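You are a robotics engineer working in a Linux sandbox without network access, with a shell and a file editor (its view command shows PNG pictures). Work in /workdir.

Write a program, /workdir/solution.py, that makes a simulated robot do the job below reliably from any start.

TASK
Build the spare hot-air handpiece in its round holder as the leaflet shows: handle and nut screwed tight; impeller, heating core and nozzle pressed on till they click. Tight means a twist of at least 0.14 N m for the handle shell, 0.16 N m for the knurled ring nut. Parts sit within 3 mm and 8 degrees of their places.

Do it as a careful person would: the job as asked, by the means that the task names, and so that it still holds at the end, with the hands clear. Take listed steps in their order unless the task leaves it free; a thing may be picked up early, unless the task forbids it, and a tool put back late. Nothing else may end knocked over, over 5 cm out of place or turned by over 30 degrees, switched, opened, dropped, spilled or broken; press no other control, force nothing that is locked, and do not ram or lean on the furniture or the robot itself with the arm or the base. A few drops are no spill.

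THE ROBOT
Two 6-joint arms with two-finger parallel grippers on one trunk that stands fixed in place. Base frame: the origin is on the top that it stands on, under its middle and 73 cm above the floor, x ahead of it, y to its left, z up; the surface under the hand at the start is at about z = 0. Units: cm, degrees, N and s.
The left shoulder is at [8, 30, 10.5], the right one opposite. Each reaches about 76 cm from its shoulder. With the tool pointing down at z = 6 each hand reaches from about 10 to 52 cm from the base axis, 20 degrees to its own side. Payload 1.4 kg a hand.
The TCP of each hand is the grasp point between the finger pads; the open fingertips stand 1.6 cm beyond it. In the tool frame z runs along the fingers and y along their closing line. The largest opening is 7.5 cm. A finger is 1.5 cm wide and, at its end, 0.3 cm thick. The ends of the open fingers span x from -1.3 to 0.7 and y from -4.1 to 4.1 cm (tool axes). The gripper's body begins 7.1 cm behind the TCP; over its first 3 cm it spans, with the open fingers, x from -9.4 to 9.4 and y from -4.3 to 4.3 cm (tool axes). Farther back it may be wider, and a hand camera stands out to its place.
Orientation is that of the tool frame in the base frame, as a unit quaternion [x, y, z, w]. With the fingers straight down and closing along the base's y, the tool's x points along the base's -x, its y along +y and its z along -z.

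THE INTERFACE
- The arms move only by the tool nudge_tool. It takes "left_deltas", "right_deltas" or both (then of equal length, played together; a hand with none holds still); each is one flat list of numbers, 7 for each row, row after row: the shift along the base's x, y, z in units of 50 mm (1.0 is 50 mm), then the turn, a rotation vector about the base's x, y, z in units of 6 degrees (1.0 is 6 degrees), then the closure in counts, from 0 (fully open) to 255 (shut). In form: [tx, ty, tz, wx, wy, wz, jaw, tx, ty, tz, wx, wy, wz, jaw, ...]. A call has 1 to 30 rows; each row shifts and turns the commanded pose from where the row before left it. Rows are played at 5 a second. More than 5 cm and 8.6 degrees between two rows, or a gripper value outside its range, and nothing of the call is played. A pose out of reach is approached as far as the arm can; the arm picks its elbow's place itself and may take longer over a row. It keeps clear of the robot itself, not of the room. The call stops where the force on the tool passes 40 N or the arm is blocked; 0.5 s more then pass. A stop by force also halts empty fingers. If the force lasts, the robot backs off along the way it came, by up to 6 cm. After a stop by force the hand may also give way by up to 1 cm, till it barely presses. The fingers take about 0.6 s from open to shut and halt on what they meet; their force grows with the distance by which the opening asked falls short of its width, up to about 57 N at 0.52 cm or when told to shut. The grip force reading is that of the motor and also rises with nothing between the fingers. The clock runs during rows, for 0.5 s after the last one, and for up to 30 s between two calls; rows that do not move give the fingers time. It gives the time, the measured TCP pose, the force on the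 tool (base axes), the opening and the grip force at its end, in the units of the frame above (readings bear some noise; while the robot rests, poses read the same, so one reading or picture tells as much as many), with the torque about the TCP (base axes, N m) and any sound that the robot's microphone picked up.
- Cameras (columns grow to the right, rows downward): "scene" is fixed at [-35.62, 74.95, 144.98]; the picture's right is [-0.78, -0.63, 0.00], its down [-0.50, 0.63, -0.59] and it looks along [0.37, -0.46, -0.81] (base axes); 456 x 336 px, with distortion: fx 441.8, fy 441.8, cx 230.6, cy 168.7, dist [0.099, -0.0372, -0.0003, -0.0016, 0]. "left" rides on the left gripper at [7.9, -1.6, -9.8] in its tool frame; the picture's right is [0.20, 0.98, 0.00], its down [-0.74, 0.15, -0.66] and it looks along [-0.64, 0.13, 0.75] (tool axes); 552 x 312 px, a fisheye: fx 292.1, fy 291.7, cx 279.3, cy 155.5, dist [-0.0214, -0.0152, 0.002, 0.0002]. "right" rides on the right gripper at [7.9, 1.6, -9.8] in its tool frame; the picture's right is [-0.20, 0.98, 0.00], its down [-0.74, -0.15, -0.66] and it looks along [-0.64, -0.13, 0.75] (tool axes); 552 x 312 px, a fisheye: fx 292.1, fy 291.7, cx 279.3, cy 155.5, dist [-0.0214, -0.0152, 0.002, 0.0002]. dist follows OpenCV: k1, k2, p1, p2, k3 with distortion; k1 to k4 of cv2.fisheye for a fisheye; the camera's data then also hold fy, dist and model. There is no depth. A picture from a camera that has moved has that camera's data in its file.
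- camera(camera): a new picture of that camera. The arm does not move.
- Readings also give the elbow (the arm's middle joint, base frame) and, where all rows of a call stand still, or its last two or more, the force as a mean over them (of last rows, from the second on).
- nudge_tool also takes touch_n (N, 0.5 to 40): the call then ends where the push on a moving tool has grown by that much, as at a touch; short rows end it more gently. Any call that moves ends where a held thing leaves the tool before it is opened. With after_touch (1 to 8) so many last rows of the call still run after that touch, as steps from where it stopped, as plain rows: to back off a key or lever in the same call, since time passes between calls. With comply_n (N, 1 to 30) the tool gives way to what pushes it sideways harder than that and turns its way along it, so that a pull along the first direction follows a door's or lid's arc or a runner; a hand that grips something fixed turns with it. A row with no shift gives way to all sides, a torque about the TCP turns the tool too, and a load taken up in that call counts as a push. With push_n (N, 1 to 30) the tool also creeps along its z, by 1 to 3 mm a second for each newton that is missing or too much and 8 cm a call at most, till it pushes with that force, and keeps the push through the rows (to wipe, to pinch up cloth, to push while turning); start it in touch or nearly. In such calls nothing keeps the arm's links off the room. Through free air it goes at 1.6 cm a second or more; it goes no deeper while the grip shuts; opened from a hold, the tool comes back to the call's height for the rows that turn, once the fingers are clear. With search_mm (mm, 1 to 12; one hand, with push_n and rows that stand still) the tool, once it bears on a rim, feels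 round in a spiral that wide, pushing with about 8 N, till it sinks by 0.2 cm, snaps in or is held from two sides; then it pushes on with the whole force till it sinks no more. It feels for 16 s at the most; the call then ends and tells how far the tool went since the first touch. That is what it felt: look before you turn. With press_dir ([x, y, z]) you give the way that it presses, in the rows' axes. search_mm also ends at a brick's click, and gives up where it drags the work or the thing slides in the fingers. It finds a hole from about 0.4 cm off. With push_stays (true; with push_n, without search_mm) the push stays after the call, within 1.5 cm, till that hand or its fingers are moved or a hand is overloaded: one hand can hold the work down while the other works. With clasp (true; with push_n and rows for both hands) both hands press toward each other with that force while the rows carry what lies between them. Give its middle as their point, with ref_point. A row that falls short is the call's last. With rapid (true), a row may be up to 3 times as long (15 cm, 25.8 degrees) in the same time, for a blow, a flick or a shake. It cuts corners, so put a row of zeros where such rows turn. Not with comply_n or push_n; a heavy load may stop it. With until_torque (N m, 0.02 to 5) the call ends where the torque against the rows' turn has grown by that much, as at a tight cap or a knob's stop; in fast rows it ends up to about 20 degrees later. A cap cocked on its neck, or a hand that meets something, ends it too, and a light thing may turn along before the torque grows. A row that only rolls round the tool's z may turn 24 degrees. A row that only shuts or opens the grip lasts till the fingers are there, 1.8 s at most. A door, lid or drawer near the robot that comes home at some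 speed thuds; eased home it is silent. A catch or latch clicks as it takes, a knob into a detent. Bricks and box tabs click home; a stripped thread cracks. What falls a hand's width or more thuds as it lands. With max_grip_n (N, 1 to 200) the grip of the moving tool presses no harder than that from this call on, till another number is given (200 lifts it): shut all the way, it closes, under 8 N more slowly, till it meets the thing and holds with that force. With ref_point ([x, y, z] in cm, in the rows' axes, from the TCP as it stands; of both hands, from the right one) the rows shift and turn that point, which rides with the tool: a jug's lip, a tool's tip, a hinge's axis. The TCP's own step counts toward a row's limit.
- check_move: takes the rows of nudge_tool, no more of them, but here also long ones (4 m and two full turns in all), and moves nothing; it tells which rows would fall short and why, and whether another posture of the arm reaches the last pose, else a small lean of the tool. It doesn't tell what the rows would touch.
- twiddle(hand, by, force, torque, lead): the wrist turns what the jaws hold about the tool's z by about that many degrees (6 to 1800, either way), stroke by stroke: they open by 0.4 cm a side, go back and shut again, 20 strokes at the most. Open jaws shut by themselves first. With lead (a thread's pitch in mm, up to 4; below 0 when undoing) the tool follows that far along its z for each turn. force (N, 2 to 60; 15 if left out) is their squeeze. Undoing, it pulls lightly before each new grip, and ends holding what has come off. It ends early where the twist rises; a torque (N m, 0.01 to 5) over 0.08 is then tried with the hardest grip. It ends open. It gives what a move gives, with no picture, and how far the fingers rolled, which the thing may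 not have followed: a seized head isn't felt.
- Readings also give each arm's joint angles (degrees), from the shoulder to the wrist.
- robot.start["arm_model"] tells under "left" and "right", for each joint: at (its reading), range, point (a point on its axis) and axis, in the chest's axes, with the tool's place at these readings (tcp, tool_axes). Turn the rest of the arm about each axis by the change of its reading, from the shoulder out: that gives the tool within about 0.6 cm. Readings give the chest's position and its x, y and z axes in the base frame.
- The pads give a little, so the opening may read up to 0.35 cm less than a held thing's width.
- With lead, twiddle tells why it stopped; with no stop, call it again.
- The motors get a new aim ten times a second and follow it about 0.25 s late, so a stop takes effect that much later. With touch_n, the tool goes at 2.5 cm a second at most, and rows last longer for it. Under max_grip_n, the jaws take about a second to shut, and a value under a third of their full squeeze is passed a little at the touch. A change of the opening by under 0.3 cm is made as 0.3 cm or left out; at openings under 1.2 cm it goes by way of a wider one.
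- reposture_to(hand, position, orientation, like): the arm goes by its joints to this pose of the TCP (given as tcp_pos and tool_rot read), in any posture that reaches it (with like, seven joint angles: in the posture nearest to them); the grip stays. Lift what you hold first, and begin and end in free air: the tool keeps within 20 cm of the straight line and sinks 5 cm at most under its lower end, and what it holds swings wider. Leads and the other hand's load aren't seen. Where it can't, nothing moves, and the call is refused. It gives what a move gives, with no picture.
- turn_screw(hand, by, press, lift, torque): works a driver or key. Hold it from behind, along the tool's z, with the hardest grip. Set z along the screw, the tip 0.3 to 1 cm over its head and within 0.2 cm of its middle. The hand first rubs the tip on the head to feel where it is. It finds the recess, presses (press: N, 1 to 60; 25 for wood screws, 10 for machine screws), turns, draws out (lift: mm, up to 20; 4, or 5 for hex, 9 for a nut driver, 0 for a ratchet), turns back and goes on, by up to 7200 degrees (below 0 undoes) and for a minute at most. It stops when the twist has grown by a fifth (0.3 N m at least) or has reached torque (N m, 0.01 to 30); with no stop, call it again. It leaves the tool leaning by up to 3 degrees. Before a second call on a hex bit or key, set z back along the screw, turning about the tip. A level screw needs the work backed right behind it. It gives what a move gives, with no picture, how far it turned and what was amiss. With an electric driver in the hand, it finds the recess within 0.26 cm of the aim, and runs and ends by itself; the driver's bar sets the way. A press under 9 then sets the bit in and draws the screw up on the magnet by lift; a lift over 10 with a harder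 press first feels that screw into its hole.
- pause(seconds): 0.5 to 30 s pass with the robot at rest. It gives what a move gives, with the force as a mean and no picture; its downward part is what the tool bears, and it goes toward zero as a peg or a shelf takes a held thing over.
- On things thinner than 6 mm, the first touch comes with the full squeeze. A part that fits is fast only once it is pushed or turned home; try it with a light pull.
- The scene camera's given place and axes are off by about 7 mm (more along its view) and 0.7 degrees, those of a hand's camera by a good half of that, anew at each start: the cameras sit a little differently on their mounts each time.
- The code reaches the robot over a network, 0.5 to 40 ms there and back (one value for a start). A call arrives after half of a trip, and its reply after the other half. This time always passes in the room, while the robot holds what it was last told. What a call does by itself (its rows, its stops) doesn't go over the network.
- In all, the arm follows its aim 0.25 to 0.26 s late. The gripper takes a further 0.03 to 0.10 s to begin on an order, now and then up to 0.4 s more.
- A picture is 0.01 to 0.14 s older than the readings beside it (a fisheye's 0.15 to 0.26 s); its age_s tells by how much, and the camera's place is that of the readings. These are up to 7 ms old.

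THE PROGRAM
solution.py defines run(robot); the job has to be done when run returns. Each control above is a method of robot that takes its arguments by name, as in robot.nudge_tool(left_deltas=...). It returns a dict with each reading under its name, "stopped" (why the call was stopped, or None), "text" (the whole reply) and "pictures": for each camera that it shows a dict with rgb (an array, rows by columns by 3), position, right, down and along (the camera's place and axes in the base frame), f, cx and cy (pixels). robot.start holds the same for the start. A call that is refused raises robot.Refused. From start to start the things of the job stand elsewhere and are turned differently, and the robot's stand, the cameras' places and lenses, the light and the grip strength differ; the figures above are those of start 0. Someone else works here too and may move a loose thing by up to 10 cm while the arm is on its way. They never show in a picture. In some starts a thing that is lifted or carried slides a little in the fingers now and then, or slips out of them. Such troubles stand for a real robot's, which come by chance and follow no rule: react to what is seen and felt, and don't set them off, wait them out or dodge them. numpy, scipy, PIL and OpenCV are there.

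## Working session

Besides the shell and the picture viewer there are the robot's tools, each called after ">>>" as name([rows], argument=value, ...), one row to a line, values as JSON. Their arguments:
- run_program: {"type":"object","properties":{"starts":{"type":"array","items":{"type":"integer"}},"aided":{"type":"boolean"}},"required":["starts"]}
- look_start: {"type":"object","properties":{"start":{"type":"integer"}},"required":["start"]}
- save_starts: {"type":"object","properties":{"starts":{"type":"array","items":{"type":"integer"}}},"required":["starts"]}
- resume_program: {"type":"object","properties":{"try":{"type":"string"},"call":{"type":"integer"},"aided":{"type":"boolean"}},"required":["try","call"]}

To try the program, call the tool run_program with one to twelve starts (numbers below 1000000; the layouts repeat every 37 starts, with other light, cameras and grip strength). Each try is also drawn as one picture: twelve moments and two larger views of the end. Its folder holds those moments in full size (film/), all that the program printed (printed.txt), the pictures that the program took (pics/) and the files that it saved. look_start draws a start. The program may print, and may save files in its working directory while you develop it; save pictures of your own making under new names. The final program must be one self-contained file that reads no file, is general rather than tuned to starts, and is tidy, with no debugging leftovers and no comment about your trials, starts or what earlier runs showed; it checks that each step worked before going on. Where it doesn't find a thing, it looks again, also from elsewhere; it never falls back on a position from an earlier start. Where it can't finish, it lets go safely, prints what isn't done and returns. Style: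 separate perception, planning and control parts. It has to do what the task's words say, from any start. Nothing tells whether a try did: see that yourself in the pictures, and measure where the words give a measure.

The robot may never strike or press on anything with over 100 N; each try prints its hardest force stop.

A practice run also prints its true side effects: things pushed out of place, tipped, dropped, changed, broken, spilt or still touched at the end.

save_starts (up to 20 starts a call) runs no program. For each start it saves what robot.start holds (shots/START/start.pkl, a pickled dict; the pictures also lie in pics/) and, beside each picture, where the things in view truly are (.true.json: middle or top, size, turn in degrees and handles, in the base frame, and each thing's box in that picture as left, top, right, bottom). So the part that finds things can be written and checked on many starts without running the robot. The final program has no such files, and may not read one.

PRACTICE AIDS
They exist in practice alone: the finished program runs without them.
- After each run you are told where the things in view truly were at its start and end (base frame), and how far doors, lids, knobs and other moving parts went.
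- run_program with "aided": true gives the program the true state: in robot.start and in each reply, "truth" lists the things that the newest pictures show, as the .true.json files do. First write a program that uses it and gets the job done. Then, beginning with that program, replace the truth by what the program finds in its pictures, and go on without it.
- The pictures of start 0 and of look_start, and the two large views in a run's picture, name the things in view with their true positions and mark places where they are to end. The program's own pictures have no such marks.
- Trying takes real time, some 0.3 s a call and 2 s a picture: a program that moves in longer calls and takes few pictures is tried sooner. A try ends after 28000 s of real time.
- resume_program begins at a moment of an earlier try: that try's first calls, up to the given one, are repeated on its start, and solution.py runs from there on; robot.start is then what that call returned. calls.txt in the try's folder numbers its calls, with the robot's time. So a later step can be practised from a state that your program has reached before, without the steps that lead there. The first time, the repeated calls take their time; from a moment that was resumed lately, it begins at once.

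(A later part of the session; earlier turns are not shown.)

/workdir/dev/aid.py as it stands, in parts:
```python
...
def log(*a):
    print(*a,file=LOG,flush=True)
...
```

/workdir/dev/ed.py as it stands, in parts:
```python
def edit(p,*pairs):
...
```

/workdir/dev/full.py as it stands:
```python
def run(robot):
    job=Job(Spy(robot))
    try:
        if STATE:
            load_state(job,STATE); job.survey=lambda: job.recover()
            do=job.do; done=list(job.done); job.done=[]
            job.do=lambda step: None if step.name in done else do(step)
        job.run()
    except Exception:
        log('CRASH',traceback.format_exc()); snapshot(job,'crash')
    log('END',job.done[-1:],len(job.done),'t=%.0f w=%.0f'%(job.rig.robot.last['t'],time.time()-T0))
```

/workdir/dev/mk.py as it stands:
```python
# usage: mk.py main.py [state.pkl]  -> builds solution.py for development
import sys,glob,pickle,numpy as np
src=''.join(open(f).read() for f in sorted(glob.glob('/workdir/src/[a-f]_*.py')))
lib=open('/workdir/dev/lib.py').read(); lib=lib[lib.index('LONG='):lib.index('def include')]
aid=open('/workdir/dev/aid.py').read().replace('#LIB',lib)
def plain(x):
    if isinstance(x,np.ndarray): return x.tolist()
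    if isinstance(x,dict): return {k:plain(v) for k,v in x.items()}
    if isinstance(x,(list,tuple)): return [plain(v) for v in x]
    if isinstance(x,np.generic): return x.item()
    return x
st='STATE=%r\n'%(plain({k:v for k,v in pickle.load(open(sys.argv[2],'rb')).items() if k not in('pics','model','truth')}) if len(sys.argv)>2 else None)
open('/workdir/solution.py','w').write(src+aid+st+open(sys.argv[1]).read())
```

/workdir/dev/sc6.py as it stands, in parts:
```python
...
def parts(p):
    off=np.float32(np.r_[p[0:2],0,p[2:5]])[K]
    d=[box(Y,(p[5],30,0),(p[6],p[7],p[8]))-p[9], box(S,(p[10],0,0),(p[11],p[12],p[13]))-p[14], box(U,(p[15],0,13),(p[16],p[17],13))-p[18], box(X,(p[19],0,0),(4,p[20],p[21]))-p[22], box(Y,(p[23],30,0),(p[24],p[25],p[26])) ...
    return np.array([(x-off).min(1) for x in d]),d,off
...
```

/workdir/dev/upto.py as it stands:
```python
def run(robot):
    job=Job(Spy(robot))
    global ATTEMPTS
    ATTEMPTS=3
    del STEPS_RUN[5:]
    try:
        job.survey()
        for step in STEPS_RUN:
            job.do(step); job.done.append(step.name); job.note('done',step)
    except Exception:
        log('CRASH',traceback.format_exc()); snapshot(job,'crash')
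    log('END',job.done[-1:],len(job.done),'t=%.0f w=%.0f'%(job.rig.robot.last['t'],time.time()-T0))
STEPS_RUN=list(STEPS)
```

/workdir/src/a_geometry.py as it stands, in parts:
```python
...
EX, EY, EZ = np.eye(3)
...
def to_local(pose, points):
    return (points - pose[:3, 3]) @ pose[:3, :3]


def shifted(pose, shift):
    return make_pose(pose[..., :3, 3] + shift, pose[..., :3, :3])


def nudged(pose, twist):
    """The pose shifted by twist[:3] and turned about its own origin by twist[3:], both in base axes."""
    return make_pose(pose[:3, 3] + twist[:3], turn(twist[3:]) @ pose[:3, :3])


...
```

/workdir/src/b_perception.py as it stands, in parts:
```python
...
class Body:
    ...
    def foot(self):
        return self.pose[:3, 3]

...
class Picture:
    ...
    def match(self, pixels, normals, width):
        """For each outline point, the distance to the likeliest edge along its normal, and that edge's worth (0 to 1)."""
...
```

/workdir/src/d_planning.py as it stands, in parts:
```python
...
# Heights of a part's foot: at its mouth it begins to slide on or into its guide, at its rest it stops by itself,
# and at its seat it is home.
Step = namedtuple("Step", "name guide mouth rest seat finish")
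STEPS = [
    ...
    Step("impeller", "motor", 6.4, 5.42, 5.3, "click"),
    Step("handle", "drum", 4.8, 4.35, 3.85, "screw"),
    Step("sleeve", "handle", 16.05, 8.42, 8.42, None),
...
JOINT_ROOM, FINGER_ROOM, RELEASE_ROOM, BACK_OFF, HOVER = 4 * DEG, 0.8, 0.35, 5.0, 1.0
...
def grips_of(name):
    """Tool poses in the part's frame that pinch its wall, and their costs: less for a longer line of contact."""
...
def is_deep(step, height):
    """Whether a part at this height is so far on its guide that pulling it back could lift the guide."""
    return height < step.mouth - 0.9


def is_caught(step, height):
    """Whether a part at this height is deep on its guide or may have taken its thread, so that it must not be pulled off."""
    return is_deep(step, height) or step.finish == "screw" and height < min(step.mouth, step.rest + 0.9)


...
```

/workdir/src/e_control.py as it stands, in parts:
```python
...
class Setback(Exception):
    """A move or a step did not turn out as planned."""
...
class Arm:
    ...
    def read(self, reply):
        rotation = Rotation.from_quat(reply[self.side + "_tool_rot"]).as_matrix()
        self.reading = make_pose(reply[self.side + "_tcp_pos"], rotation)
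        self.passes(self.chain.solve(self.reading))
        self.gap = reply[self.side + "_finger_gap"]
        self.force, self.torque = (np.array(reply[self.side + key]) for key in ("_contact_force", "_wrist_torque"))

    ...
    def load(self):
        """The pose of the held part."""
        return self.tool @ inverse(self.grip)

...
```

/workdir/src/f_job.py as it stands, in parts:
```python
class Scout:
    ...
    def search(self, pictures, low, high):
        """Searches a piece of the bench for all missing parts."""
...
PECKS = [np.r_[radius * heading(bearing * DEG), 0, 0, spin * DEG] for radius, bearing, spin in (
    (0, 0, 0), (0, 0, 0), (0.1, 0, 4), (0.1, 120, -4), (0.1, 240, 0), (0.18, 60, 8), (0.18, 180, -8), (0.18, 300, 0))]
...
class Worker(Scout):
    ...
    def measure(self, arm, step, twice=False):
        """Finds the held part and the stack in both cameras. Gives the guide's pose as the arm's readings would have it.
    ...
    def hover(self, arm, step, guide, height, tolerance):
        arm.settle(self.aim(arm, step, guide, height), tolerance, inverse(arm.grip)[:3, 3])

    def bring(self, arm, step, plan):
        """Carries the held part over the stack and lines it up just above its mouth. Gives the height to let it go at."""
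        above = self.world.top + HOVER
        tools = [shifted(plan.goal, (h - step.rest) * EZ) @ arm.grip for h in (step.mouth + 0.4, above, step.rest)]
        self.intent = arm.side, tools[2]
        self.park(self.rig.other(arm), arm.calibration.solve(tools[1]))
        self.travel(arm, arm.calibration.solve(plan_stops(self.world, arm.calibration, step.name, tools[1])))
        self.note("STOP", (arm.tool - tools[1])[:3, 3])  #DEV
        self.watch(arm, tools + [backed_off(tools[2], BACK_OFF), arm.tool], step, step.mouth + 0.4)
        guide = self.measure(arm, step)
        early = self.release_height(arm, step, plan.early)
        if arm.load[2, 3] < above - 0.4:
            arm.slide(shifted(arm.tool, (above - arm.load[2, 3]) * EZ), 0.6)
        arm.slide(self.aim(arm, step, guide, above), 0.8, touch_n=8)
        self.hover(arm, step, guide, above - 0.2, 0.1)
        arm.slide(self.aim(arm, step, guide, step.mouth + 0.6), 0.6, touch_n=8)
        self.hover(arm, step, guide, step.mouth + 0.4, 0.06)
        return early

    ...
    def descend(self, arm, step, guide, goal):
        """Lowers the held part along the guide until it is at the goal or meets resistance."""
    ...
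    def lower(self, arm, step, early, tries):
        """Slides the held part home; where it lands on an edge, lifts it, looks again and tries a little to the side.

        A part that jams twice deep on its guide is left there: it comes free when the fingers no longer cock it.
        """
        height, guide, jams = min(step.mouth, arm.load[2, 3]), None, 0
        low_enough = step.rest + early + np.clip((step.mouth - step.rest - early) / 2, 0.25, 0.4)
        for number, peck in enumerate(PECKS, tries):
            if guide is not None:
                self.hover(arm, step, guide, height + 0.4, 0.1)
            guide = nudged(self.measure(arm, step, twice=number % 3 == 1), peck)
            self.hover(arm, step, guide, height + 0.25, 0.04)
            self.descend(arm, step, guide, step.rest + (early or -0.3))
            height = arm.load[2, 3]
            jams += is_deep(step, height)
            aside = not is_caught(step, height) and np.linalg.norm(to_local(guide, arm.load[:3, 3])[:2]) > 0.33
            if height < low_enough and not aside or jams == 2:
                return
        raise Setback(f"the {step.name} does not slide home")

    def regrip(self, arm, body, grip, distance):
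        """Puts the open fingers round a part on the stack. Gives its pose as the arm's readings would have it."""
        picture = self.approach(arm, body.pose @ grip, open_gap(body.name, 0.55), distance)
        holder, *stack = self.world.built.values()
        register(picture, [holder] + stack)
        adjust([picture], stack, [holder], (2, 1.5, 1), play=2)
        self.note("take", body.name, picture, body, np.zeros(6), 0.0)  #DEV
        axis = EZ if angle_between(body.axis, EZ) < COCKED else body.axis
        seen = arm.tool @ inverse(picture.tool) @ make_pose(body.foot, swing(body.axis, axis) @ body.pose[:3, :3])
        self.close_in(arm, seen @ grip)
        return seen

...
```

```bash
cd /workdir; cut -c1-250 runs/044_start59/log.txt | sed 's/  */ /g' | head -60
```

```text
q [-47.97 -27.73 50.67 -98.81 5.24 -1.14] tool z [ 0.68 -0.66 -0.33] lever [-1.02 -0.31 11.84] levers z [ 0. 35.73 48.01 23.1 -0.42 0.18] K [8000. 8000. 8000. 1000. 1000. 1000.]
2 t=459 w=138 slid [ 0.1 -0.2 -0.1 0. 0.1 -0.1]
2 t=459 w=138 measure handle z 5.40 tilt 1.2/1 err [-9.8 1.7 -1.5] | rel [-0.8 4.8] sup [ 0.43 -1. 0.46 0.41] play [0.4 0.3]
 3 ['hover'] load [32.04 3.76 5.66] true [33. 3.7 5.55] want [ 0.01 -0.03 0.76 0.07 0.21 -0.65] got [-0.05 -0.12 0.06 0.12 0.07 -0.13] lead [ 0.06 0.09 0.71 -0.06 0.14 -0.52] push 0.6
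 4 ['hover'] load [32.06 3.7 5.59] true [33. 3.7 5.55] want [ 0.01 0.09 0.71 -0.06 0.14 -0.52] got [ 0.14 -0.06 0.41 -0.71 -0.51 -0.33] lead [-0.07 0.23 1. 0.6 0.8 -0.7 ] push 1.2
 5 ['hover'] load [32.1 3.74 5.54] true [33. 3.7 5.55] want [-0.08 0.14 0.3 0.56 0.57 -0.18] got [-0.09 0.02 0.1 -0.11 0.24 0.04] lead [-0.05 0.36 1.19 1.27 1.13 -0.92] push 1.7
 6 ['hover'] load [32.2 3.8 5.5] true [33. 3.7 5.55] want [-0.08 0.13 0.19 0.67 0.41 -0.22] got [-0.14 0.05 0.14 -0.26 0.32 0.02] lead [ 0.02 0.43 1.25 2.19 1.22 -1.16] push 2.2
 7 ['hover'] load [32.19 3.78 5.48] true [33. 3.7 5.45] want [-0.08 0.08 0.05 0.93 0.09 -0.24] got [-0.11 0.01 0.05 -0.07 -0.05 -0.18] lead [ 0.05 0.5 1.25 3.19 1.37 -1.23] push 2.7
 8 ['descend'] load [32.2 3.71 5.44] true [33.1 3.7 5.45] want [ 0.1 0.1 0.14 0.82 -0.08 -0.13] got [-0.27 0.41 -0.33 0.17 0.36 -0.07] lead [ 0.41 0.19 1.72 3.85 0.94 -1.29] push 0.5
 9 ['descend'] load [32.11 3.64 5.42] true [33.1 3.7 5.45] want [ 0.37 -0.29 0.57 0.54 -0.38 -0.06] got [ 0.53 -0.1 0.15 -0.13 -1.05 -0.23] lead [ 0.25 -0. 2.14 4.52 1.61 -1.11] push 1.0
 10 ['descend'] load [32.1 3.67 5.39] true [33.1 3.7 5.45] want [ 0.56 -0.2 0.47 0.61 -0.53 -0.24] got [ 0.61 -0.28 0.41 -0.36 -1.12 -0.13] lead [ 0.2 0.07 2.2 5.49 2.2 -1.22] push 1.5
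 11 ['descend'] load [32.15 3.81 5.37] true [33.1 3.8 5.45] want [ 0.29 0.09 0.14 0.87 -0.18 -0.39] got [-0.08 -0.05 -0.04 0.21 0.12 -0.09] lead [ 0.57 0.2 2.38 6.14 1.89 -1.53] push 2.0
 12 ['descend'] load [32.16 3.82 5.32] true [33.1 3.8 5.45] want [ 0.03 0.14 0.22 0.6 0.03 -0.21] got [ 0.03 -0.01 0.15 -0.18 -0.12 -0.13] lead [ 0.57 0.36 2.44 6.93 2.04 -1.61] push 2.4
 13 ['descend'] load [32.11 3.87 5.29] true [33.1 3.9 5.45] want [ 0.09 0.18 0.17 0.66 -0.06 -0.13] got [ 0.12 -0.05 -0.05 0.27 -0.04 -0.02] lead [ 0.54 0.58 2.65 7.31 2.01 -1.72] push 2.9
13 t=471 w=147 down 5.29 [-1.48 2.81] 2.93 [-1.3 -1.1 6.3]
 14 ['descend'] load [32.35 3.83 5.37] true [33.2 3.9 5.45] want [0. 0. 0. 0. 0. 0.] got [-0.06 0.26 -0.07 -0.48 0.21 -0.36] lead [ 0.11 0.24 1.32 3.68 1.17 -0.86] push 0.1
 15 ['hover'] load [31.75 4.66 4.92] true [32.9 4.4 4.85] want [ 0.16 -0.49 -1.67 3.27 -0.27 0.21] got [ 0.5 -0.01 -1.31 4.06 -0.3 0.01] lead [-0.23 -0.24 0.96 2.89 1.2 -0.66] push -0.9
 16 ['hover'] load [31.76 4.68 4.95] true [32.9 4.4 4.85] want [-0.2 -0.48 -0.36 -0.69 -0.05 0.2 ] got [-0.41 -0.04 -0.05 0.09 0.39 -0.07] lead [-0.02 -0.68 0.65 2.12 0.76 -0.38] push -1.7
 17 ['hover'] load [31.71 4.73 5. ] true [32.9 4.4 4.85] want [-0.04 -0.44 -0.31 -0.77 -0.36 0.27] got [ 0.18 -0.11 -0.15 0.37 0.09 0.13] lead [-0.24 -1.01 0.48 0.98 0.32 -0.24] push -2.6
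 18 ['hover'] load [31.66 4.8 5.07] true [32.8 4.5 4.85] want [-0.04 -0.33 -0.17 -1.14 -0.44 0.14] got [ 0.07 -0.26 -0.02 0.27 -0.22 -0.23] lead [-0.34 -1.08 0.33 -0.43 0.09 0.13] push -3.3
20 t=475 w=152 slid [-0.5 -0.2 1.1 0. -0.4 -0.1]
22 t=481 w=160 slid [-1.6 -0. 0.1 0. -0.3 -0. ]
22 t=481 w=160 measure handle z 4.75 tilt 1.1/0 err [-9.9 1. -1. ] | rel [ 2.3 -4.9] sup [ 0.46 -1. 0.5 0.44 0.5 0.38] play [0.6 0.3 0.2]
 23 ['hover'] load [31.66 4.73 5.16] true [32.7 4.5 4.85] want [-0.24 0.01 -0.09 -1.1 0.16 0.29] got [-0.26 -0.06 -0.01 0.03 0.16 -0.05] lead [-0.13 -0.99 0.27 -1.87 -0.15 0.37] push -3.9
 24 ['hover'] load [31.62 4.73 5.19] true [32.7 4.5 4.85] want [-0.02 0.06 -0.08 -1.13 0. 0.34] got [ 0.2 -0.06 -0.05 0.14 -0.1 0.07] lead [-0.34 -0.87 0.25 -3.14 -0.04 0.64] push -4.4
 25 ['hover'] load [31.61 4.55 5.19] true [32.7 4.4 4.85] want [-0.02 0.12 -0.03 -1.27 0.02 0.27] got [-0.02 0.02 0.25 -0.67 -0.01 0.53] lead [-0.35 -0.77 -0.03 -3.73 -0.01 0.39] push -4.8
 26 ['hover'] load [31.72 4.53 5.28] true [32.8 4.3 4.95] want [-0.02 0.1 -0.27 -0.7 0.03 -0.25] got [-0.09 0.08 -0.14 -0.05 0.18 -0.11] lead [-0.27 -0.75 -0.15 -4.38 -0.16 0.24] push -5.1
 27 ['descend'] load [32.16 4. 5.28] true [33.1 3.9 4.95] want [-0.15 0.41 1.6 -2.76 0.2 -0.05] got [ 0.04 0.23 1.35 -3.25 -0.18 0.08] lead [-0.47 -0.57 0.1 -3.89 0.21 0.12] push 0.5
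 28 ['descend'] load [32.18 4. 5.25] true [33.1 3.9 4.95] want [-0.09 0.18 0.24 0.5 0.15 -0.18] got [-0.07 -0.05 0.19 -0.25 0.16 0.07] lead [-0.5 -0.35 0.15 -3.13 0.2 -0.12] push 1.0
 29 ['descend'] load [32.19 3.95 5.23] true [33.1 3.9 4.95] want [-0.16 0.24 0.11 0.68 0.23 -0.18] got [-0.26 -0. 0.18 -0.32 0.26 -0.01] lead [-0.4 -0.1 0.07 -2.13 0.17 -0.3 ] push 1.5
 30 ['descend'] load [32.17 3.98 5.2 ] true [33.1 3.9 4.95] want [ 0.01 0.26 -0.03 0.95 0.03 -0.15] got [-0. 0.08 -0.13 0.22 -0.07 -0.01] lead [-0.39 0.08 0.17 -1.4 0.27 -0.44] push 2.0
 31 ['descend'] load [32.2 3.96 5.13] true [33.1 3.9 4.85] want [ 0. 0.19 0.16 0.65 0.03 -0.14] got [-0.17 0.2 0. -0.14 0.33 -0.08] lead [-0.21 0.07 0.33 -0.61 -0.03 -0.5 ] push 2.5
 32 ['descend'] load [32.2 3.88 5.1 ] true [33.1 3.8 4.85] want [ 0.14 0.03 0.3 0.6 -0.15 -0.03] got [ 0.04 0.27 -0.16 0. -0.28 -0.08] lead [-0.11 -0.17 0.79 -0.01 0.1 -0.45] push 3.0
32 t=493 w=170 down 5.10 [-2.49 4.08] 2.98 [-1.4 1.3 1.9]
 33 ['descend'] load [32.3 3.79 5.26] true [33.1 3.7 4.85] want [0. 0. 0. 0. 0. 0.] got [-0.06 -0.02 -0.07 -0.24 0.14 -0.05] lead [-0.21 -0.74 -0.08 -4.14 -0.3 0.29] push 0.2
 34 ['hover'] load [31.95 3.98 5.51] true [32.8 3.9 5.05] want [ 0.35 -0.71 -1.59 3.45 -0.38 -0.05] got [ 0.17 -0.27 -1.29 2.58 -0.37 0.06] lead [-0.03 -1.18 -0.38 -3.27 -0.3 0.18] push -0.0
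 35 ['hover'] load [31.89 4.08 5.72] true [32.7 4. 5.35] want [ 0.35 -0.45 -0.3 0.97 -0.08 -0.11] got [ 0.21 -0.39 -0.27 0.64 0.01 0.23] lead [ 0.11 -1.23 -0.41 -2.95 -0.4 -0.16] push 0.1
 36 ['hover'] load [31.92 4.37 5.73] true [32.8 4.2 5.35] want [ 0.21 -0.05 -0.03 0.32 -0.08 -0.34] got [ 0.36 -0.4 0.1 0.41 -0.31 -0.39] lead [-0.05 -0.88 -0.55 -3.04 -0.18 -0.11] push 0.1
38 t=496 w=175 slid [ 0.8 -0.5 -0.2 0.1 -0.2 -0.2]
38 t=496 w=175 measure handle z 5.14 tilt 0.5/1 err [-11.2 2.3 -2.1] | rel [ 2.3 -1.7] sup [ 0.41 -1. 0.5 0.41] play [0.6 0.2]
 39 ['hover'] load [32. 4.29 5.5 ] true [33. 4.1 5.25] want [-0.16 1.01 -0.17 -0.85 0.33 -0.39] got [-0.04 0.81 -0.36 -0.2 0.14 -0.13] lead [-0.17 -0.69 -0.35 -3.68 0.01 -0.38] push 0.2
 40 ['hover'] load [32.32 4.21 5.6 ] true [33.2 4.1 5.35] want [-0.16 0.2 0.2 -0.74 0.26 -0.26] got [ 0.05 0.28 0.02 -0.75 0.11 -0.46] lead [-0.38 -0.78 -0.18 -3.67 0.16 -0.18] push 0.2
 41 ['hover'] load [32.28 4.23 5.52] true [33.2 4.1 5.25] want [-0.17 -0.09 0.17 0.01 0.16 0.2 ] got [-0.21 0. 0.11 -0.03 0.02 0.07] lead [-0.34 -0.87 -0.12 -3.63 0.3 -0.05] push 0.3
 42 ['hover'] load [32.29 4.18 5.51] true [33.2 4.1 5.25] want [-0.17 -0.09 0.06 0.04 0.13 0.13] got [-0. -0.03 0.16 -0.28 0.01 0.12] lead [-0.5 -0.93 -0.21 -3.31 0.41 -0.04] push 0.3
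 43 ['hover'] load [32.3 4.16 5.58] true [33.2 4. 5.25] want [-0.17 -0.07 -0.1 0.32 0.12 0.01] got [-0.23 -0.03 -0.08 0.15 0.3 -0. ] lead [-0.45 -0.97 -0.23 -3.14 0.23 -0.02] push 0.3
 44 ['hover'] load [32.1 4.16 5.4 ] true [33. 4.1 5.05] want [ 0.03 -0.04 -0.01 0.27 -0.19 0.02] got [-0.22 0.09 0. 0.33 0.1 0.15] lead [-0.19 -1.1 -0.24 -3.2 -0.06 -0.15] push 0.2
 45 ['hover'] load [32.03 4.17 5.41] true [33. 4.1 5.05] want [ 0.25 -0.13 -0.02 -0.05 -0.29 -0.13] got [ 0.3 -0.04 -0.1 0.25 -0.38 -0.13] lead [-0.24 -1.19 -0.16 -3.5 0.04 -0.15] push 0.1
 46 ['hover'] load [32.09 4.22 5.47] true [33. 4. 5.15] want [ 0.19 -0.09 0.08 -0.3 0.02 0. ] got [ 0.03 -0.16 0.08 -0.18 0.22 -0.01] lead [-0.08 -1.12 -0.16 -3.62 -0.17 -0.14] push 0.1
 47 ['descend'] load [32.25 4.14 5.42] true [33.1 4. 5.15] want [ 0.18 0.33 1.11 -1.59 -0.19 -0.01] got [ 0.17 0. 0.53 -1.02 -0.23 -0.01] lead [-0.07 -0.79 0.42 -4.19 -0.13 -0.15] push 0.5
 48 ['descend'] load [32.33 4.19 5.09] true [33.2 4. 4.85] want [-0.01 0.35 0.68 -0.7 0. 0.01] got [ 0.2 0.12 0.82 -1.06 -0.09 0. ] lead [-0.27 -0.55 0.28 -3.84 -0.03 -0.14] push 0.6
 49 ['descend'] load [32.45 4.04 5.06] true [33.3 3.9 4.85] want [-0.29 0.43 0.53 -0.51 0.28 0.08] got [-0.02 0.31 0.09 -0.61 0. 0.08] lead [-0.55 -0.44 0.72 -3.73 0.24 -0.14] push 1.1
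 50 ['descend'] load [32.57 3.84 5.06] true [33.4 3.9 4.85] want [-0.31 0.13 0.5 0.03 0.32 0.01] got [-0.19 0.21 0.27 -0.92 -0.15 -0.02] lead [-0.67 -0.53 0.94 -2.78 0.72 -0.11] push 1.7
 51 ['descend'] load [32.58 3.72 5.03] true [33.4 3.8 4.85] want [-0.2 -0.09 0.23 0.95 0.23 -0.06] got [-0.47 0.08 0.24 -0.53 0.64 0.03] lead [-0.4 -0.69 0.94 -1.3 0.31 -0.2 ] push 2.2
 52 ['descend'] load [32.51 3.68 5.01] true [33.4 3.8 4.85] want [ 0.16 -0.14 0.05 1.4 -0.18 -0.03] got [ 0.2 -0.07 0.11 -0.08 -0.28 0.01] lead [-0.45 -0.77 0.88 0.18 0.41 -0.24] push 2.7
52 t=510 w=184 down 5.01 [-2.63 5.43] 2.66 [-0.4 0.2 1.4]
 53 ['descend'] load [32.69 3.76 5.11] true [33.4 3.8 4.85] want [0. 0. 0. 0. 0. 0.] got [ 0.34 -0.06 -0.01 -0.14 -0.21 -0.25] lead [-0.41 -1.06 -0.14 -3.48 0.04 0.1 ] push 0.1
CRASH Traceback (most recent call last):
 File "solution.py", line 2939, in run
 job.lower(arm,step,0,0)
 ~~~~~~~~~^^^^^^^^^^^^^^
```

```bash
cd /workdir; sed -n 388,412p src/a_geometry.py; sed -n 311,352p src/d_planning.py; grep -n "mouth" src/*.py | cut -c1-170
```

```text
    return np.vstack([axis + across, axis - across]), np.tile(EX, (2 * len(axis), 1))


PROFILES = {
    "holder": [(2.7, 0.8), (3.38, 0.8), (3.38, 2.8), (2.9, 2.8), (2.7, 2.58)],
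    "drum": [(0, 0), (2.64, 0), (2.64, 3.15), (2.44, 3.15), (2.44, 3.88), (2.36, 4.0), (2.24, 4.0), (2.2, 0.4),
             (1.55, 0.4), (1.55, 1.42), (1.37, 1.42), (1.22, 1.27), (1.22, 0.4), (0, 0.4)],
    "motor": [(0, 0), (1.19, 0), (1.19, 3.96), (0.42, 4.0), (0.2, 4.05), (0.19, 5.2), (0, 5.2)],
    "damper": [(1.37, 0), (1.95, 0), (2.1, 0.15), (2.1, 2.65), (1.95, 2.8), (1.37, 2.8), (1.22, 2.65), (1.22, 0.15)],
    "impeller": [(0.2, 0), (1.95, 0), (1.95, 1.4), (1.47, 1.4), (1.47, 0.2), (0.5, 0.2), (0.5, 1.4), (0.2, 1.4)],
    "handle": [(2.55, 0), (2.82, 0), (2.83, 3.4), (2.1, 4.65), (1.7, 4.65), (1.7, 11.2), (1.63, 11.3), (1.63, 12.2),
               (0.3, 12.2), (0.3, 13.1), (0, 13.1), (0, 4), (2.5, 3)],
    "sleeve": tube(2.11, 1.72, 5.0),
    "trim": tube(2.2, 1.72, 1.2),
    "core": [(0.35, 0), (1.01, 0), (1.01, 1.0), (0.7, 1.0), (0.7, 6.3), (0.58, 6.4), (0, 6.4), (0, 1), (0.35, 1)],
    "mica": [(0.74, 0), (1.0, 0), (1.0, 5.0), (0.74, 5.0)],
    "barrel": [(1.06, 0), (1.62, 0), (1.62, 0.2), (1.28, 0.2), (1.28, 7.37), (1.06, 7.4)],
    "insulator": [(1.32, 0), (1.62, 0), (1.62, 0.8), (1.32, 0.8)],
    "nut": [(1.7, 0), (2.13, 0), (2.14, 2.42), (1.92, 2.7), (1.32, 2.7), (1.32, 2.2), (1.7, 2.2)],
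    "guard": tube(1.68, 1.32, 3.2, 0.1),
    "nozzle": [(1.35, 0), (1.55, 0), (1.55, 1.35), (0.38, 2.6), (0.38, 3.7), (0, 3.7), (0, 2.2), (1.35, 1.2)],
}
EXTRAS = {"holder": (Block(make_pose((0, 0, PLATE_TOP / 2)), (PLATE_HALF, PLATE_HALF, PLATE_TOP / 2)), holder_marks),
          "drum": (Block(make_pose((3.6, 0, STUB_HEIGHT)), (1.05, STUB_RADIUS, STUB_RADIUS)), stub_marks)}
SHAPES = {name: Shape(profile, *EXTRAS.get(name, ())) for name, profile in PROFILES.items()}
def stays_put(step):
    """Whether a part stays straight on its guide when it is let go before it is home."""
    return step.mouth - step.rest > 0.5 or step.finish == "screw"


def place_costs(world, calibration, step, mask):
    """For each grip and spin, the cost of putting the part on the stack, and how far above its rest it is let go."""
    width, gap = width_of(step.name), open_gap(step.name, RELEASE_ROOM)
    tools = rest_pose(world, step) @ SPINS @ grips_of(step.name)[0][:, None]
    regrip = pressing = np.zeros(tools.shape[:2])
    if step.finish == "click":
        regrip = regrip + (REGRIP_COST if stays_put(step) else np.inf)
        pressing = np.minimum(press_cost(calibration, tools), regrip)
    above = shifted(tools, (world.top + HOVER - step.rest) * EZ)
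    base = path_cost(world, calibration, mask & np.isfinite(pressing), [(above, width), (shifted(above, 0.7 * EZ), None)],
                     without=[step.name])
    best, early = np.full(base.shape, np.inf), np.zeros(base.shape)
    for height in release_heights(step):
        low, extra = shifted(tools, height * EZ), 2.5 * height + (regrip if height else pressing)
        stations = [(low, width), (shifted(low, -0.25 * EZ), gap), (backed_off(low, 2), gap),
                    (backed_off(low, BACK_OFF), gap), (shifted(low, (above - low)[..., :3, 3] / 2), width)]
        cost = extra + np.maximum(base, path_cost(world, calibration, best > base + extra, stations, without=[step.name]))
        early, best = np.where(cost < best, height, early), np.minimum(cost, best)
    return best, early


def plan_stops(world, calibration, name, tool):
    """Where to stop short of a tool pose just over the stack, so that a part that has slid down in the fingers meets
    nothing: higher up, or else to the side. Gives the poses, best first, and last that pose itself."""
    aside = (SHAPES[name].radius + 3.5) * heading(np.arange(8) * 45 * DEG)
    shifts = np.vstack([2.5 * EZ, aside + 1.2 * EZ, aside])
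    stations = [(shifted(tool, share * shifts), width_of(name)) for share in (1, 0.5)]
    costs = path_cost(world, calibration, np.ones(len(shifts), bool), stations, [name]) - 3 * shifts[:, 2]
    return shifted(tool, np.vstack([shifts[np.argsort(costs)][:min(np.isfinite(costs).sum(), 2)], np.zeros(3)]))


def release_height(world, calibration, step, tool, planned):
    """Where to let go of a part, from the tool pose that would hold it at its rest as it now sits in the hand; or None."""
    skin = hand_skin(calibration.side, round(open_gap(step.name, RELEASE_ROOM), 1))
    for height in release_heights(step):
        tools = shifted(tool, np.linspace(height, step.mouth + 0.6 - step.rest, 4)[:, None] * EZ)
        clear = skin.room(world, tools, 0, skin.needs, [step.name]) >= 0.3 * skin.needs
src/d_planning.py:7:# Heights of a part's foot: at its mouth it begins to slide on or into its guide, at its rest it stops by itself,
src/d_planning.py:9:Step = namedtuple("Step", "name guide mouth rest seat finish")
src/d_planning.py:297:    depth = step.mouth - step.rest
src/d_planning.py:303:    return height < step.mouth - 0.9
src/d_planning.py:308:    return is_deep(step, height) or step.finish == "screw" and height < min(step.mouth, step.rest + 0.9)
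src/d_planning.py:313:    return step.mouth - step.rest > 0.5 or step.finish == "screw"
src/d_planning.py:351:        tools = shifted(tool, np.linspace(height, step.mouth + 0.6 - step.rest, 4)[:, None] * EZ)
src/f_job.py:307:        """Carries the held part over the stack and lines it up just above its mouth. Gives the height to let it go at."""
src/f_job.py:309:        tools = [shifted(plan.goal, (h - step.rest) * EZ) @ arm.grip for h in (step.mouth + 0.4, above, step.rest)]
src/f_job.py:314:        self.watch(arm, tools + [backed_off(tools[2], BACK_OFF), arm.tool], step, step.mouth + 0.4)
src/f_job.py:321:        arm.slide(self.aim(arm, step, guide, step.mouth + 0.6), 0.6, touch_n=8)
src/f_job.py:322:        self.hover(arm, step, guide, step.mouth + 0.4, 0.06)
src/f_job.py:351:        height, guide, jams = min(step.mouth, arm.load[2, 3]), None, 0
src/f_job.py:352:        low_enough = step.rest + early + np.clip((step.mouth - step.rest - early) / 2, 0.25, 0.4)
src/f_job.py:581:            arm.slide(shifted(arm.tool, (step.mouth + 0.6 - arm.load[2, 3]) * EZ), 0.6)
src/f_job.py:596:                                  np.arange(step.seat - 0.3, step.mouth + 0.3, 0.05), np.array([7, 13, 20] * again) * DEG)
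```

```bash
cd /workdir; grep -n "def grips_of" -B2 -A42 src/d_planning.py; sed -n 290,302p src/d_planning.py; sed -n 352,356p src/d_planning.py; for f in runs/04[23]_start*/log.txt runs/038*/log.txt; do grep -h "PLAN handle" $f | tail -1 | cut -d' ' -f5-30 | cut -c1-140; done
```

```text
212-
213-@functools.lru_cache(None)
214:def grips_of(name):
215-    """Tool poses in the part's frame that pinch its wall, and their costs: less for a longer line of contact."""
216-    shape, (low, high) = Shape(PROFILES[name]), WALLS[name]
217-    wall = np.arange(low + 0.025, high, 0.05)[:, None] * EZ
218-    wider = [(x * np.sqrt(r * r - width_of(name) ** 2 / 4), 0, h) for h in np.arange(0, shape.height, 0.1)
219-             for r in [shape.radius_at(h - 0.05, h + 0.05)] if r > width_of(name) / 2 + 0.15 for x in (-1, 0, 1)]
220-    heights = np.arange(high - 0.6, max(low - 1.0, -0.1), -0.4 if high - low < 4.5 else -0.8)
221-    pitches, depths = np.r_[0:91:10, 105, 120, 140], np.linspace(0.5, 1.25, 2 if high - low > 1.3 else 4)
222-    hand = hand_skin("left", round(open_gap(name), 1))
223-    grips, costs = [], []
224-    for pitch, height, depth in itertools.product(np.unique([pitches, -pitches]), heights, depths):
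225-        grip = make_pose(rotation=about(1, -pitch * DEG) @ TOOL_DOWN) @ make_pose(-depth * EZ)
226-        grip = shifted(grip, (height - to_world(grip, FINGER_TIP.corners[:2])[:, 2].min()) * EZ)
227-        lines = [to_local(grip, wall + error * EX) for error in (-0.15, 0.15)]
228-        contact = 0.05 * min((on_finger(line, 0) & (line[:, 2] > -1)).sum() for line in lines)
229-        clear = not (wider and on_finger(to_local(grip, np.array(wider)), 0.3).any())
230-        if contact >= 0.3 and clear and (shape.distance(to_world(grip, hand.points)).T > 1.3 * hand.needs).all():
231-            grips.append(grip)
232-            costs.append(3 * max(1.5 - contact, 0) ** 2 + 0.3 * abs(pitch) / 90)
233-    return np.array(grips), np.array(costs)
234-
235-
236-@functools.lru_cache(None)
237-def clear_grips(name):
238-    """For each grip and spin, whether the hand keeps clear of what stands out from the part."""
239-    block, tools = SHAPES[name].block, SPINS @ grips_of(name)[0][:, None]
240-    if block is None:
241-        return np.ones(tools.shape[:2], bool)
242-    points = np.vstack([hand_skin("left", round(gap, 1)).points.reshape(-1, 3) for gap in (width_of(name), open_gap(name))])
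243-    return np.array([block.distance(to_world(row, points)).min(1) > 0.7 for row in tools])
244-
245-
246-def mishap_cost(world, side, tools):
247-    """What it costs to try again what has gone wrong."""
248-    return sum(6 * np.exp(-(((tools - tool) * (1.7, 1.7, 1.7, 0.3)) ** 2).sum((-1, -2)))
249-               for arm, tool in world.mishaps if arm == side)
250-
251-
252-def path_cost(world, calibration, mask, stations, without=()):
253-    """The cost of passing these (tool poses, opening) stations, for the entries of the mask; no opening: reach only."""
254-    posture, crowding = np.where(mask, 0.0, np.inf), np.zeros(mask.shape)
255-    for tools, gap in stations:
256-        left = np.isfinite(posture + crowding)

def rest_pose(world, step):
    return shifted(world.built["holder"].pose, step.rest * EZ)


def release_heights(step):
    """How far above its rest a part may be let go, to slide down the rest of its guide by itself."""
    depth = step.mouth - step.rest
    return [0] + [height for height in (0.3, 0.6, 1.0, 1.5, 2.5, 3.5) if height < min(0.7 * depth, depth - 0.6)]


def is_deep(step, height):
    """Whether a part at this height is so far on its guide that pulling it back could lift the guide."""
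        clear = skin.room(world, tools, 0, skin.needs, [step.name]) >= 0.3 * skin.needs
        if height >= planned and clear.all() and calibration.chain.room(calibration.solve(tools)).min() > DEG:
            return height
    return None

handle cost 0.2 left early 0.0 skew 0 from [41. 35.  7.] tool [ 0.33  0.09 -0.94] -> [ 0.24 -0.24 -0.94] to [32.
handle cost 0.9 right early 0.0 skew 0 from [15. 12.  2.] tool [-0.26  0.15 -0.95] -> [ 0.7   0.69 -0.17] to
handle cost 2.4 left early 0.0 skew 0 from [14.  3.  2.] tool [-0.37 -0.37 -0.85] -> [ 0.48 -0.81 -0.34] to [28. -1.
handle cost 0.5 left early 0.0 skew 0 from [17. 46.  2.] tool [-0.39  0.24 -0.89] -> [ 0.81 -0.47 -0.34] to [32. 14.
handle cost 2.4 left early 0.0 skew 0 from [14.  3.  2.] tool [-0.37 -0.37 -0.85] -> [ 0.48 -0.81 -0.34] to [28. -1.
handle cost 0.5 left early 0.0 skew 0 from [17. 46.  2.] tool [-0.39  0.24 -0.89] -> [ 0.81 -0.47 -0.34] to [32. 14.
handle cost 3.1 left early 0.0 skew 0 from [27. 34.  2.] tool [ 0.27  0.09 -0.96] -> [ 0.5  -0.87  0.
handle cost 2.7 left early 0.0 skew 0 from [22. 16.  2.] tool [ 0.6  -0.01 -0.8 ] -> [-0.21 -0.84 -0.5 ] to
handle cost 0.9 left early 0.0 skew 0 from [41. 19.  2.] tool [-0.06 -0.11 -0.99] -> [ 0.7  -0.71  0.  ]
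handle cost 1.5 right early 0.0 skew 0 from [29. 22.  2.] tool [ 0.49  0.15 -0.86] -> [ 0.66  0.67 -0.34] to
handle cost 3.9 left early 0.0 skew 0 from [12. 13.  2.] tool [ 0.11  0.08 -0.99] -> [ 0.48 -0.88  0. 
handle cost 0.9 right early 0.0 skew 0 from [15. 12.  2.] tool [-0.26  0.15 -0.95] -> [ 0.71  0.69 -0.17] to [34.
handle cost 2.4 left early 0.0 skew 0 from [14.  2.  2.] tool [-0.18 -0.58 -0.79] -> [-0.42 -0.76 -0.5 ] to [28. -1.
handle cost 1.3 left early 0.0 skew 0 from [45. 39.  2.] tool [ 0.32 -0.4  -0.86] -> [ 0.81 -0.47 -0.34] to [33.
handle cost 0.9 left early 0.0 skew 0 from [32. 23.  2.] tool [-0.11  0.06 -0.99] -> [ 0.51 -0.86  0.  ]
handle cost 2.6 right early 0.0 skew 0 from [38. 11.  2.] tool [ 0.01  0.29 -0.96] -> [0.87 0.49 0.  ] to
handle cost 1.3 left early 0.0 skew 0 from [49. 23.  2.] tool [ 0.29 -0.02 -0.96] -> [ 0.5  -0.87  0. 
handle cost 6.8 left early 0.0 skew 0 from [39. 21.  2.] tool [-0.01  0.29 -0.96] -> [ 0.52 -0.85  0.  ]
handle cost 3.3 right early 0.0 skew 0 from [41. -3.  2.] tool [-0.16  0.62 -0.76] -> [-0.22  0.84 -0.5 ] to [33.
handle cost 1.8 left early 0.0 skew 0 from [25. 47.  2.] tool [ 0.25 -0.3  -0.92] -> [ 0.98 -0.   -0.17]
handle cost 28.2 left early 0.0 skew 32 from [16. 39.  2.] tool [ 0.27  0.44 -0.86] -> [ 0.9   0.26 -0.34]
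handle cost 0.7 left early 0.0 skew 0 from [27. 22.  2.] tool [-0.03  0.3  -0.96] -> [ 0.71 -0.69 -0.17] to [32.
handle cost 0.6 left early 0.0 skew 0 from [21. 31.  2.] tool [ 0.12 -0.27 -0.96] -> [ 0.66 -0.73 -0.17] to [34. 
```

```bash
cd /workdir; cat > /tmp/lv.py <<'E'
import glob,re,pickle,numpy as np
rows=[]
for f in sorted(glob.glob('runs/03[6-9]_start*/log.txt')+glob.glob('runs/04[23]_start*/log.txt')):
    L=open(f).read().split('\n'); last=None; n=0
    for l in L:
        m=re.match(r'(\d+) .* measure handle',l)
        if m: last=int(m.group(1)); n+=1
        m=re.search(r'down (\S+) \[(.*?)\] (\S+)',l)
        if m and last:
            a=np.hypot(*[float(x) for x in m.group(2).split()])
            try: st=pickle.load(open(f[:-7]+'s%04d_meas_handle.pkl'%last,'rb'))
            except Exception as e: break
            for s,v in st['arms'].items():
                if v[3]: rows.append((v[4][2,3],v[4][2,2],a,float(m.group(1)),f[5:16]))
            break
for r in sorted(rows): print('lever %.1f toolz %.2f aside %.1f h %.2f %s'%r)
E
python /tmp/lv.py
```

```text
lever 7.0 toolz 0.02 aside 0.9 h 4.08 043_start62
lever 7.0 toolz -0.30 aside 2.7 h 4.33 043_start65
lever 7.1 toolz -0.32 aside 3.6 h 5.35 043_start61
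lever 7.2 toolz -0.50 aside 0.1 h 4.23 036_start46
lever 7.3 toolz -0.50 aside 0.9 h 4.26 037_start47
lever 7.3 toolz -0.50 aside 0.4 h 4.20 039_start84
lever 7.3 toolz -0.50 aside 1.0 h 4.20 038_start74
lever 7.4 toolz -0.49 aside 1.9 h 4.22 036_start0/
lever 7.4 toolz -0.94 aside 0.4 h 4.28 039_start78
lever 7.4 toolz -0.50 aside 0.4 h 4.27 036_start10
lever 7.5 toolz 0.01 aside 1.6 h 4.17 043_start58
lever 7.6 toolz -0.94 aside 0.2 h 4.27 037_start41
lever 7.8 toolz -0.35 aside 1.2 h 4.16 038_start77
lever 7.9 toolz 0.02 aside 2.0 h 4.28 038_start54
lever 8.2 toolz 0.02 aside 0.6 h 4.08 038_start51
lever 8.2 toolz -0.49 aside 1.6 h 4.22 039_start81
lever 8.2 toolz -0.54 aside 2.4 h 4.17 036_start44
lever 8.3 toolz -0.00 aside 0.7 h 4.29 036_start17
lever 8.4 toolz -0.15 aside 3.0 h 4.35 036_start15
lever 8.4 toolz 0.02 aside 1.0 h 4.07 036_start14
lever 9.1 toolz -0.48 aside 1.3 h 4.18 043_start64
lever 9.2 toolz -0.13 aside 2.9 h 4.21 038_start79
lever 9.2 toolz 0.02 aside 1.3 h 4.18 036_start43
lever 9.8 toolz 0.03 aside 2.2 h 4.25 039_start75
lever 9.8 toolz 0.03 aside 2.0 h 4.22 037_start38
lever 10.5 toolz 0.01 aside 2.3 h 4.37 038_start56
lever 10.5 toolz 0.01 aside 2.1 h 4.19 036_start53
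lever 10.6 toolz 0.00 aside 1.1 h 4.27 036_start16
lever 10.7 toolz 0.00 aside 2.8 h 4.35 036_start19
lever 10.8 toolz -0.16 aside 2.2 h 4.27 038_start85
lever 10.9 toolz -0.19 aside 2.5 h 4.27 043_start63
lever 11.0 toolz -0.33 aside 3.1 h 4.25 043_start57
lever 11.0 toolz -0.19 aside 2.1 h 4.37 042_start26
lever 11.0 toolz -0.34 aside 3.9 h 4.39 042_start20
lever 11.0 toolz -0.15 aside 2.3 h 4.27 037_start48
lever 11.1 toolz -0.33 aside 3.7 h 4.44 043_start20
lever 11.3 toolz -0.01 aside 2.9 h 5.13 036_start18
lever 11.4 toolz 0.02 aside 2.4 h 4.18 043_start60
lever 11.4 toolz -0.01 aside 1.7 h 4.19 038_start55
lever 11.6 toolz -0.17 aside 2.1 h 4.17 038_start76
lever 11.8 toolz -0.35 aside 3.1 h 5.31 043_start59
lever 12.0 toolz -0.33 aside 3.3 h 4.29 043_start27
lever 12.1 toolz -0.35 aside 3.9 h 4.28 042_start27
```

```bash
cd /workdir; cp -r src /tmp/src_043; cat > /tmp/e2.py <<'E'
exec(open('dev/ed.py').read())
edit('d_planning.py',
('''# and at its seat it is home.
Step = namedtuple("Step", "name guide mouth rest seat finish")''','''# and at its seat it is home. Over its lead-in, just above the mouth, it already passes close round other parts.
Step = namedtuple("Step", "name guide mouth rest seat finish lead_in", defaults=[0])'''),
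('''4.35, 3.85, "screw"),''','''4.35, 3.85, "screw", 0.7),'''),
('''height < min(step.mouth, step.rest + 0.9)''','''height < step.rest + 0.9'''),
('''and their costs: less for a longer line of contact."""''','''and their costs: less for more contact and a short lever."""'''),
('''+ 0.3 * abs(pitch) / 90)''','''+ 0.3 * abs(pitch) / 90 + 0.5 * max(grip[2, 3] - 7.5, 0))'''))
edit('f_job.py',
('''        above = self.world.top + HOVER
        tools = [shifted(plan.goal, (h - step.rest) * EZ) @ arm.grip for h in (step.mouth + 0.4, above, step.rest)]
''','''        above, entry = self.world.top + HOVER, step.mouth + step.lead_in + 0.4
        tools = [shifted(plan.goal, (h - step.rest) * EZ) @ arm.grip for h in (entry, above, step.rest)]
'''),
('''arm.tool], step, step.mouth + 0.4)''','''arm.tool], step, entry)'''),
('''guide, step.mouth + 0.6), 0.6, touch_n=8)
        self.hover(arm, step, guide, step.mouth + 0.4, 0.06)''','''guide, entry + 0.2), 0.6, touch_n=8)
        self.hover(arm, step, guide, entry, 0.06)'''),
(('''        A part that jams twice deep on its guide is left there''','''    def regrip('''),
'''        A part that jams twice deep on its guide is left there: it comes free when the fingers no longer cock it.
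        So is one that may have taken its thread.
        """
        height, guide, jams, caught = min(step.mouth + step.lead_in, arm.load[2, 3]), None, 0, False
        low_enough = step.rest + early + np.clip((step.mouth - step.rest - early) / 2, 0.25, 0.4)
        for number, peck in enumerate(PECKS, tries):
            if guide is not None:
                self.hover(arm, step, guide, height + 0.4, 0.1)
            guide = nudged(self.measure(arm, step, twice=number % 3 == 1), peck)
            if caught and arm.held.foot[2] < low_enough:
                return
            self.hover(arm, step, guide, height + 0.25, 0.04)
            self.descend(arm, step, guide, step.rest + (early or -0.3))
            height = arm.load[2, 3]
            jams, caught = jams + is_deep(step, height), caught or is_caught(step, height)
            centred = caught or np.linalg.norm(to_local(guide, arm.load[:3, 3])[:2]) < 0.33
            if height < low_enough and centred or jams == 2:
                return
        if not caught:
            raise Setback(f"the {step.name} does not slide home")

'''))
E
cat dev/ed.py; python /tmp/e2.py; sed -n 346,374p src/f_job.py; grep -n "def plan_strokes" -A32 src/d_planning.py
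```

```text
def edit(p,*pairs):
    p='/workdir/src/'+p; s=open(p).read()
    for a,b in pairs:
        if isinstance(a,tuple):
            i=s.index(a[0]); j=s.index(a[1],i); s=s[:i]+b+s[j:]
        else:
            assert s.count(a)==1,(p,a,s.count(a)); s=s.replace(a,b)
    open(p,'w').write(s)
    def lower(self, arm, step, early, tries):
        """Slides the held part home; where it lands on an edge, lifts it, looks again and tries a little to the side.

        A part that jams twice deep on its guide is left there: it comes free when the fingers no longer cock it.
        So is one that may have taken its thread.
        """
        height, guide, jams, caught = min(step.mouth + step.lead_in, arm.load[2, 3]), None, 0, False
        low_enough = step.rest + early + np.clip((step.mouth - step.rest - early) / 2, 0.25, 0.4)
        for number, peck in enumerate(PECKS, tries):
            if guide is not None:
                self.hover(arm, step, guide, height + 0.4, 0.1)
            guide = nudged(self.measure(arm, step, twice=number % 3 == 1), peck)
            if caught and arm.held.foot[2] < low_enough:
                return
            self.hover(arm, step, guide, height + 0.25, 0.04)
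            self.descend(arm, step, guide, step.rest + (early or -0.3))
            height = arm.load[2, 3]
            jams, caught = jams + is_deep(step, height), caught or is_caught(step, height)
            centred = caught or np.linalg.norm(to_local(guide, arm.load[:3, 3])[:2]) < 0.33
            if height < low_enough and centred or jams == 2:
                return
        if not caught:
            raise Setback(f"the {step.name} does not slide home")

    def regrip(self, arm, body, grip, distance):
        """Puts the open fingers round a part on the stack. Gives its pose as the arm's readings would have it."""
        picture = self.approach(arm, body.pose @ grip, open_gap(body.name, 0.55), distance)
        holder, *stack = self.world.built.values()
        register(picture, [holder] + stack)
486:def plan_strokes(world, calibrations, body):
487-    """How to screw a part on: the cost, the arm, and its tool poses in the part's frame from a stroke's start to its end."""
488-    grips, grip_costs = grips_of(body.name)
489-    tools, gap, plans = body.pose @ SPINS @ grips[:, None], open_gap(body.name, 0.55), []
490-    for side, calibration in calibrations.items():
491-        stations = [(shifted(tools, -0.3 * EZ), gap), (backed_off(tools, 2), gap), (backed_off(tools, BACK_OFF), gap)]
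492-        costs = path_cost(world, calibration, tools[..., 2, 2] < -0.2, stations, [body.name])
493-        for count in range(3, 10):
494-            spans = (np.arange(len(SPINS))[:, None] - np.arange(count)) % len(SPINS)
495-            rolls = np.abs(np.diff(calibration.solve(tools)[..., 5][:, spans], axis=2)).max(2)
496-            total = np.where(rolls < 1, costs[:, spans].mean(2) + grip_costs[:, None] + 24 / count, np.inf)
497-            grip, first = np.unravel_index(total.argmin(), total.shape)
498-            plans.append((total[grip, first], side, SPINS[spans[first]] @ grips[grip]))
499-    return min(plans, key=lambda plan: plan[0])
500-
501-
502-def plan_press(world, calibrations, body):
503-    """How to press a part home with a stiff arm: the cost, the arm, and its tool pose in the part's frame."""
504-    grips, grip_costs = grips_of(body.name)
505-    tools, gap, plans = body.pose @ SPINS @ grips[:, None], open_gap(body.name, 0.55), []
506-    for side, calibration in calibrations.items():
507-        stations = [(shifted(tools, -0.2 * EZ), gap), (backed_off(tools, 2), gap), (backed_off(tools, 3.5), gap)]
508-        costs = path_cost(world, calibration, tools[..., 2, 2] < -0.2, stations, [body.name])
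509-        too_deep = body.distance(backed_off(tools, 2)[..., :3, 3]) < 0.3  # the fingers do not come free by backing off
510-        total = costs + grip_costs[:, None] + press_cost(calibration, tools) + 4 * too_deep
511-        grip, spin = np.unravel_index(total.argmin(), total.shape)
512-        plans.append((total[grip, spin], side, SPINS[spin] @ grips[grip]))
513-    return min(plans, key=lambda plan: plan[0])
514-
515-
516-def viewpoints(calibration, target, distances, elevations):
517-    """Reachable tool poses whose camera has the target in the clear part of its picture, with their costs."""
518-    aims = about(0, np.array([-9, -9, -9, -17]) * DEG) @ about(1, np.array([0, -22, 22, 0]) * DEG)
```

```bash
cd /workdir; cat > /tmp/e3.py <<'E'
exec(open('dev/ed.py').read())
edit('d_planning.py',
('''and their costs: less for more contact and a short lever."""''','''and their costs: less for a longer line of contact."""'''),
('''+ 0.3 * abs(pitch) / 90 + 0.5 * max(grip[2, 3] - 7.5, 0))''','''+ 0.3 * abs(pitch) / 90)'''),
('''        early, best = np.where(cost < best, height, early), np.minimum(cost, best)
    return best, early
''','''        early, best = np.where(cost < best, height, early), np.minimum(cost, best)
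    sway = 0.5 * np.maximum(grips_of(step.name)[0][:, 2, 3] - 7.5, 0)  # a part held far from its foot is hard to steer
    return best + sway[:, None], early
'''))
E
python /tmp/e3.py; grep -n "place_costs" -B8 -A14 src/d_planning.py | sed -n 48,100p; python dev/mk.py dev/upto.py
```

```text
(no output)
```

```bash
cd /workdir; grep -n "place_costs" src/*.py; sed -n 388,440p src/d_planning.py
```

```text
src/d_planning.py:316:def place_costs(world, calibration, step, mask):
src/d_planning.py:431:            places, early = place_costs(self.world, calibration, step, grips[:, None] & self.clear)
                for side, calibration in calibrations.items()}

    def pose(self, grip, spin, end):
        return self.poses["put"][grip, self.columns[spin, end]]

    def by_heading(self, move, side):
        """Costs by grip, by the grip's spin on the part, and by the part's heading on the spot."""
        return self.costs[move][side][:, self.columns]

    def onward(self, ahead):
        """From what lies ahead of each grip and spin once the part is taken again, the same for setting it down here."""
        taken = np.min([(self.by_heading("take", side) + costs[..., None]).min((0, 1)) for side, costs in ahead.items()], 0)
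        return {side: self.by_heading("put", side) + taken + RELAY_COST for side in ahead}


class Transfers:
    """The search for a loose part's next move."""

    def __init__(self, world, calibrations, name):
        self.world, self.calibrations, self.name = world, calibrations, name
        self.grips, self.grip_costs = grips_of(name)
        self.clear = clear_grips(name)
        self.picks = {side: pick_costs(world, calibration, world.loose[name], self.clear)
                      for side, calibration in calibrations.items()}
        self.ahead = dict.fromkeys(calibrations, np.inf)
        self.best = Transfer(np.inf, *[None] * 6)

    def consider(self, side, costs, goal, early=None):
        """Takes in the costs, by grip, spin and heading, of what may follow a pick; goal gives the part's pose for them."""
        picks, ways = self.picks[side]
        self.ahead[side] = np.minimum(self.ahead[side], costs.min(2) + self.grip_costs[:, None])
        total = (picks + self.grip_costs[:, None])[..., None] + costs
        grip, spin, end = np.unravel_index(total.argmin(), total.shape)
        if total[grip, spin, end] < self.best.cost:
            skew, roll, gap = ways[grip, spin]
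            spun = make_pose(rotation=about(2, roll)) @ SPINS[spin]
            self.best = Transfer(total[grip, spin, end], side, spun @ self.grips[grip], skew, gap,
                                 goal(grip, spin, end) @ inverse(spun), None if early is None else early[grip, end])

    def consider_stack(self, step, within_reach):
        """Considers the grips that can, or those that cannot, be had on the part as it lies."""
        for side, calibration in self.calibrations.items():
            grips = np.isfinite(self.picks[side][0]).any(1) == within_reach
            places, early = place_costs(self.world, calibration, step, grips[:, None] & self.clear)
            self.consider(side, np.where(np.eye(len(SPINS)) + (self.name != "drum"), places[:, None], np.inf),
                          lambda grip, spin, end: rest_pose(self.world, step) @ SPINS[end], early)

    def consider_relays(self, relays):
        for relay, onward in [(relay, relay.onward(self.ahead)) for relay in relays]:
            for side, costs in onward.items():
                self.consider(side, costs, relay.pose)

    def relays(self, lying):
```

```bash
cd /workdir; python dev/mk.py dev/full.py; python -m py_compile solution.py && echo ok; du -sh runs; df -h /workdir | tail -1
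```

```text
ok
6.7G	runs
/dev/vda        252G  8.1G   74G  10% /
```

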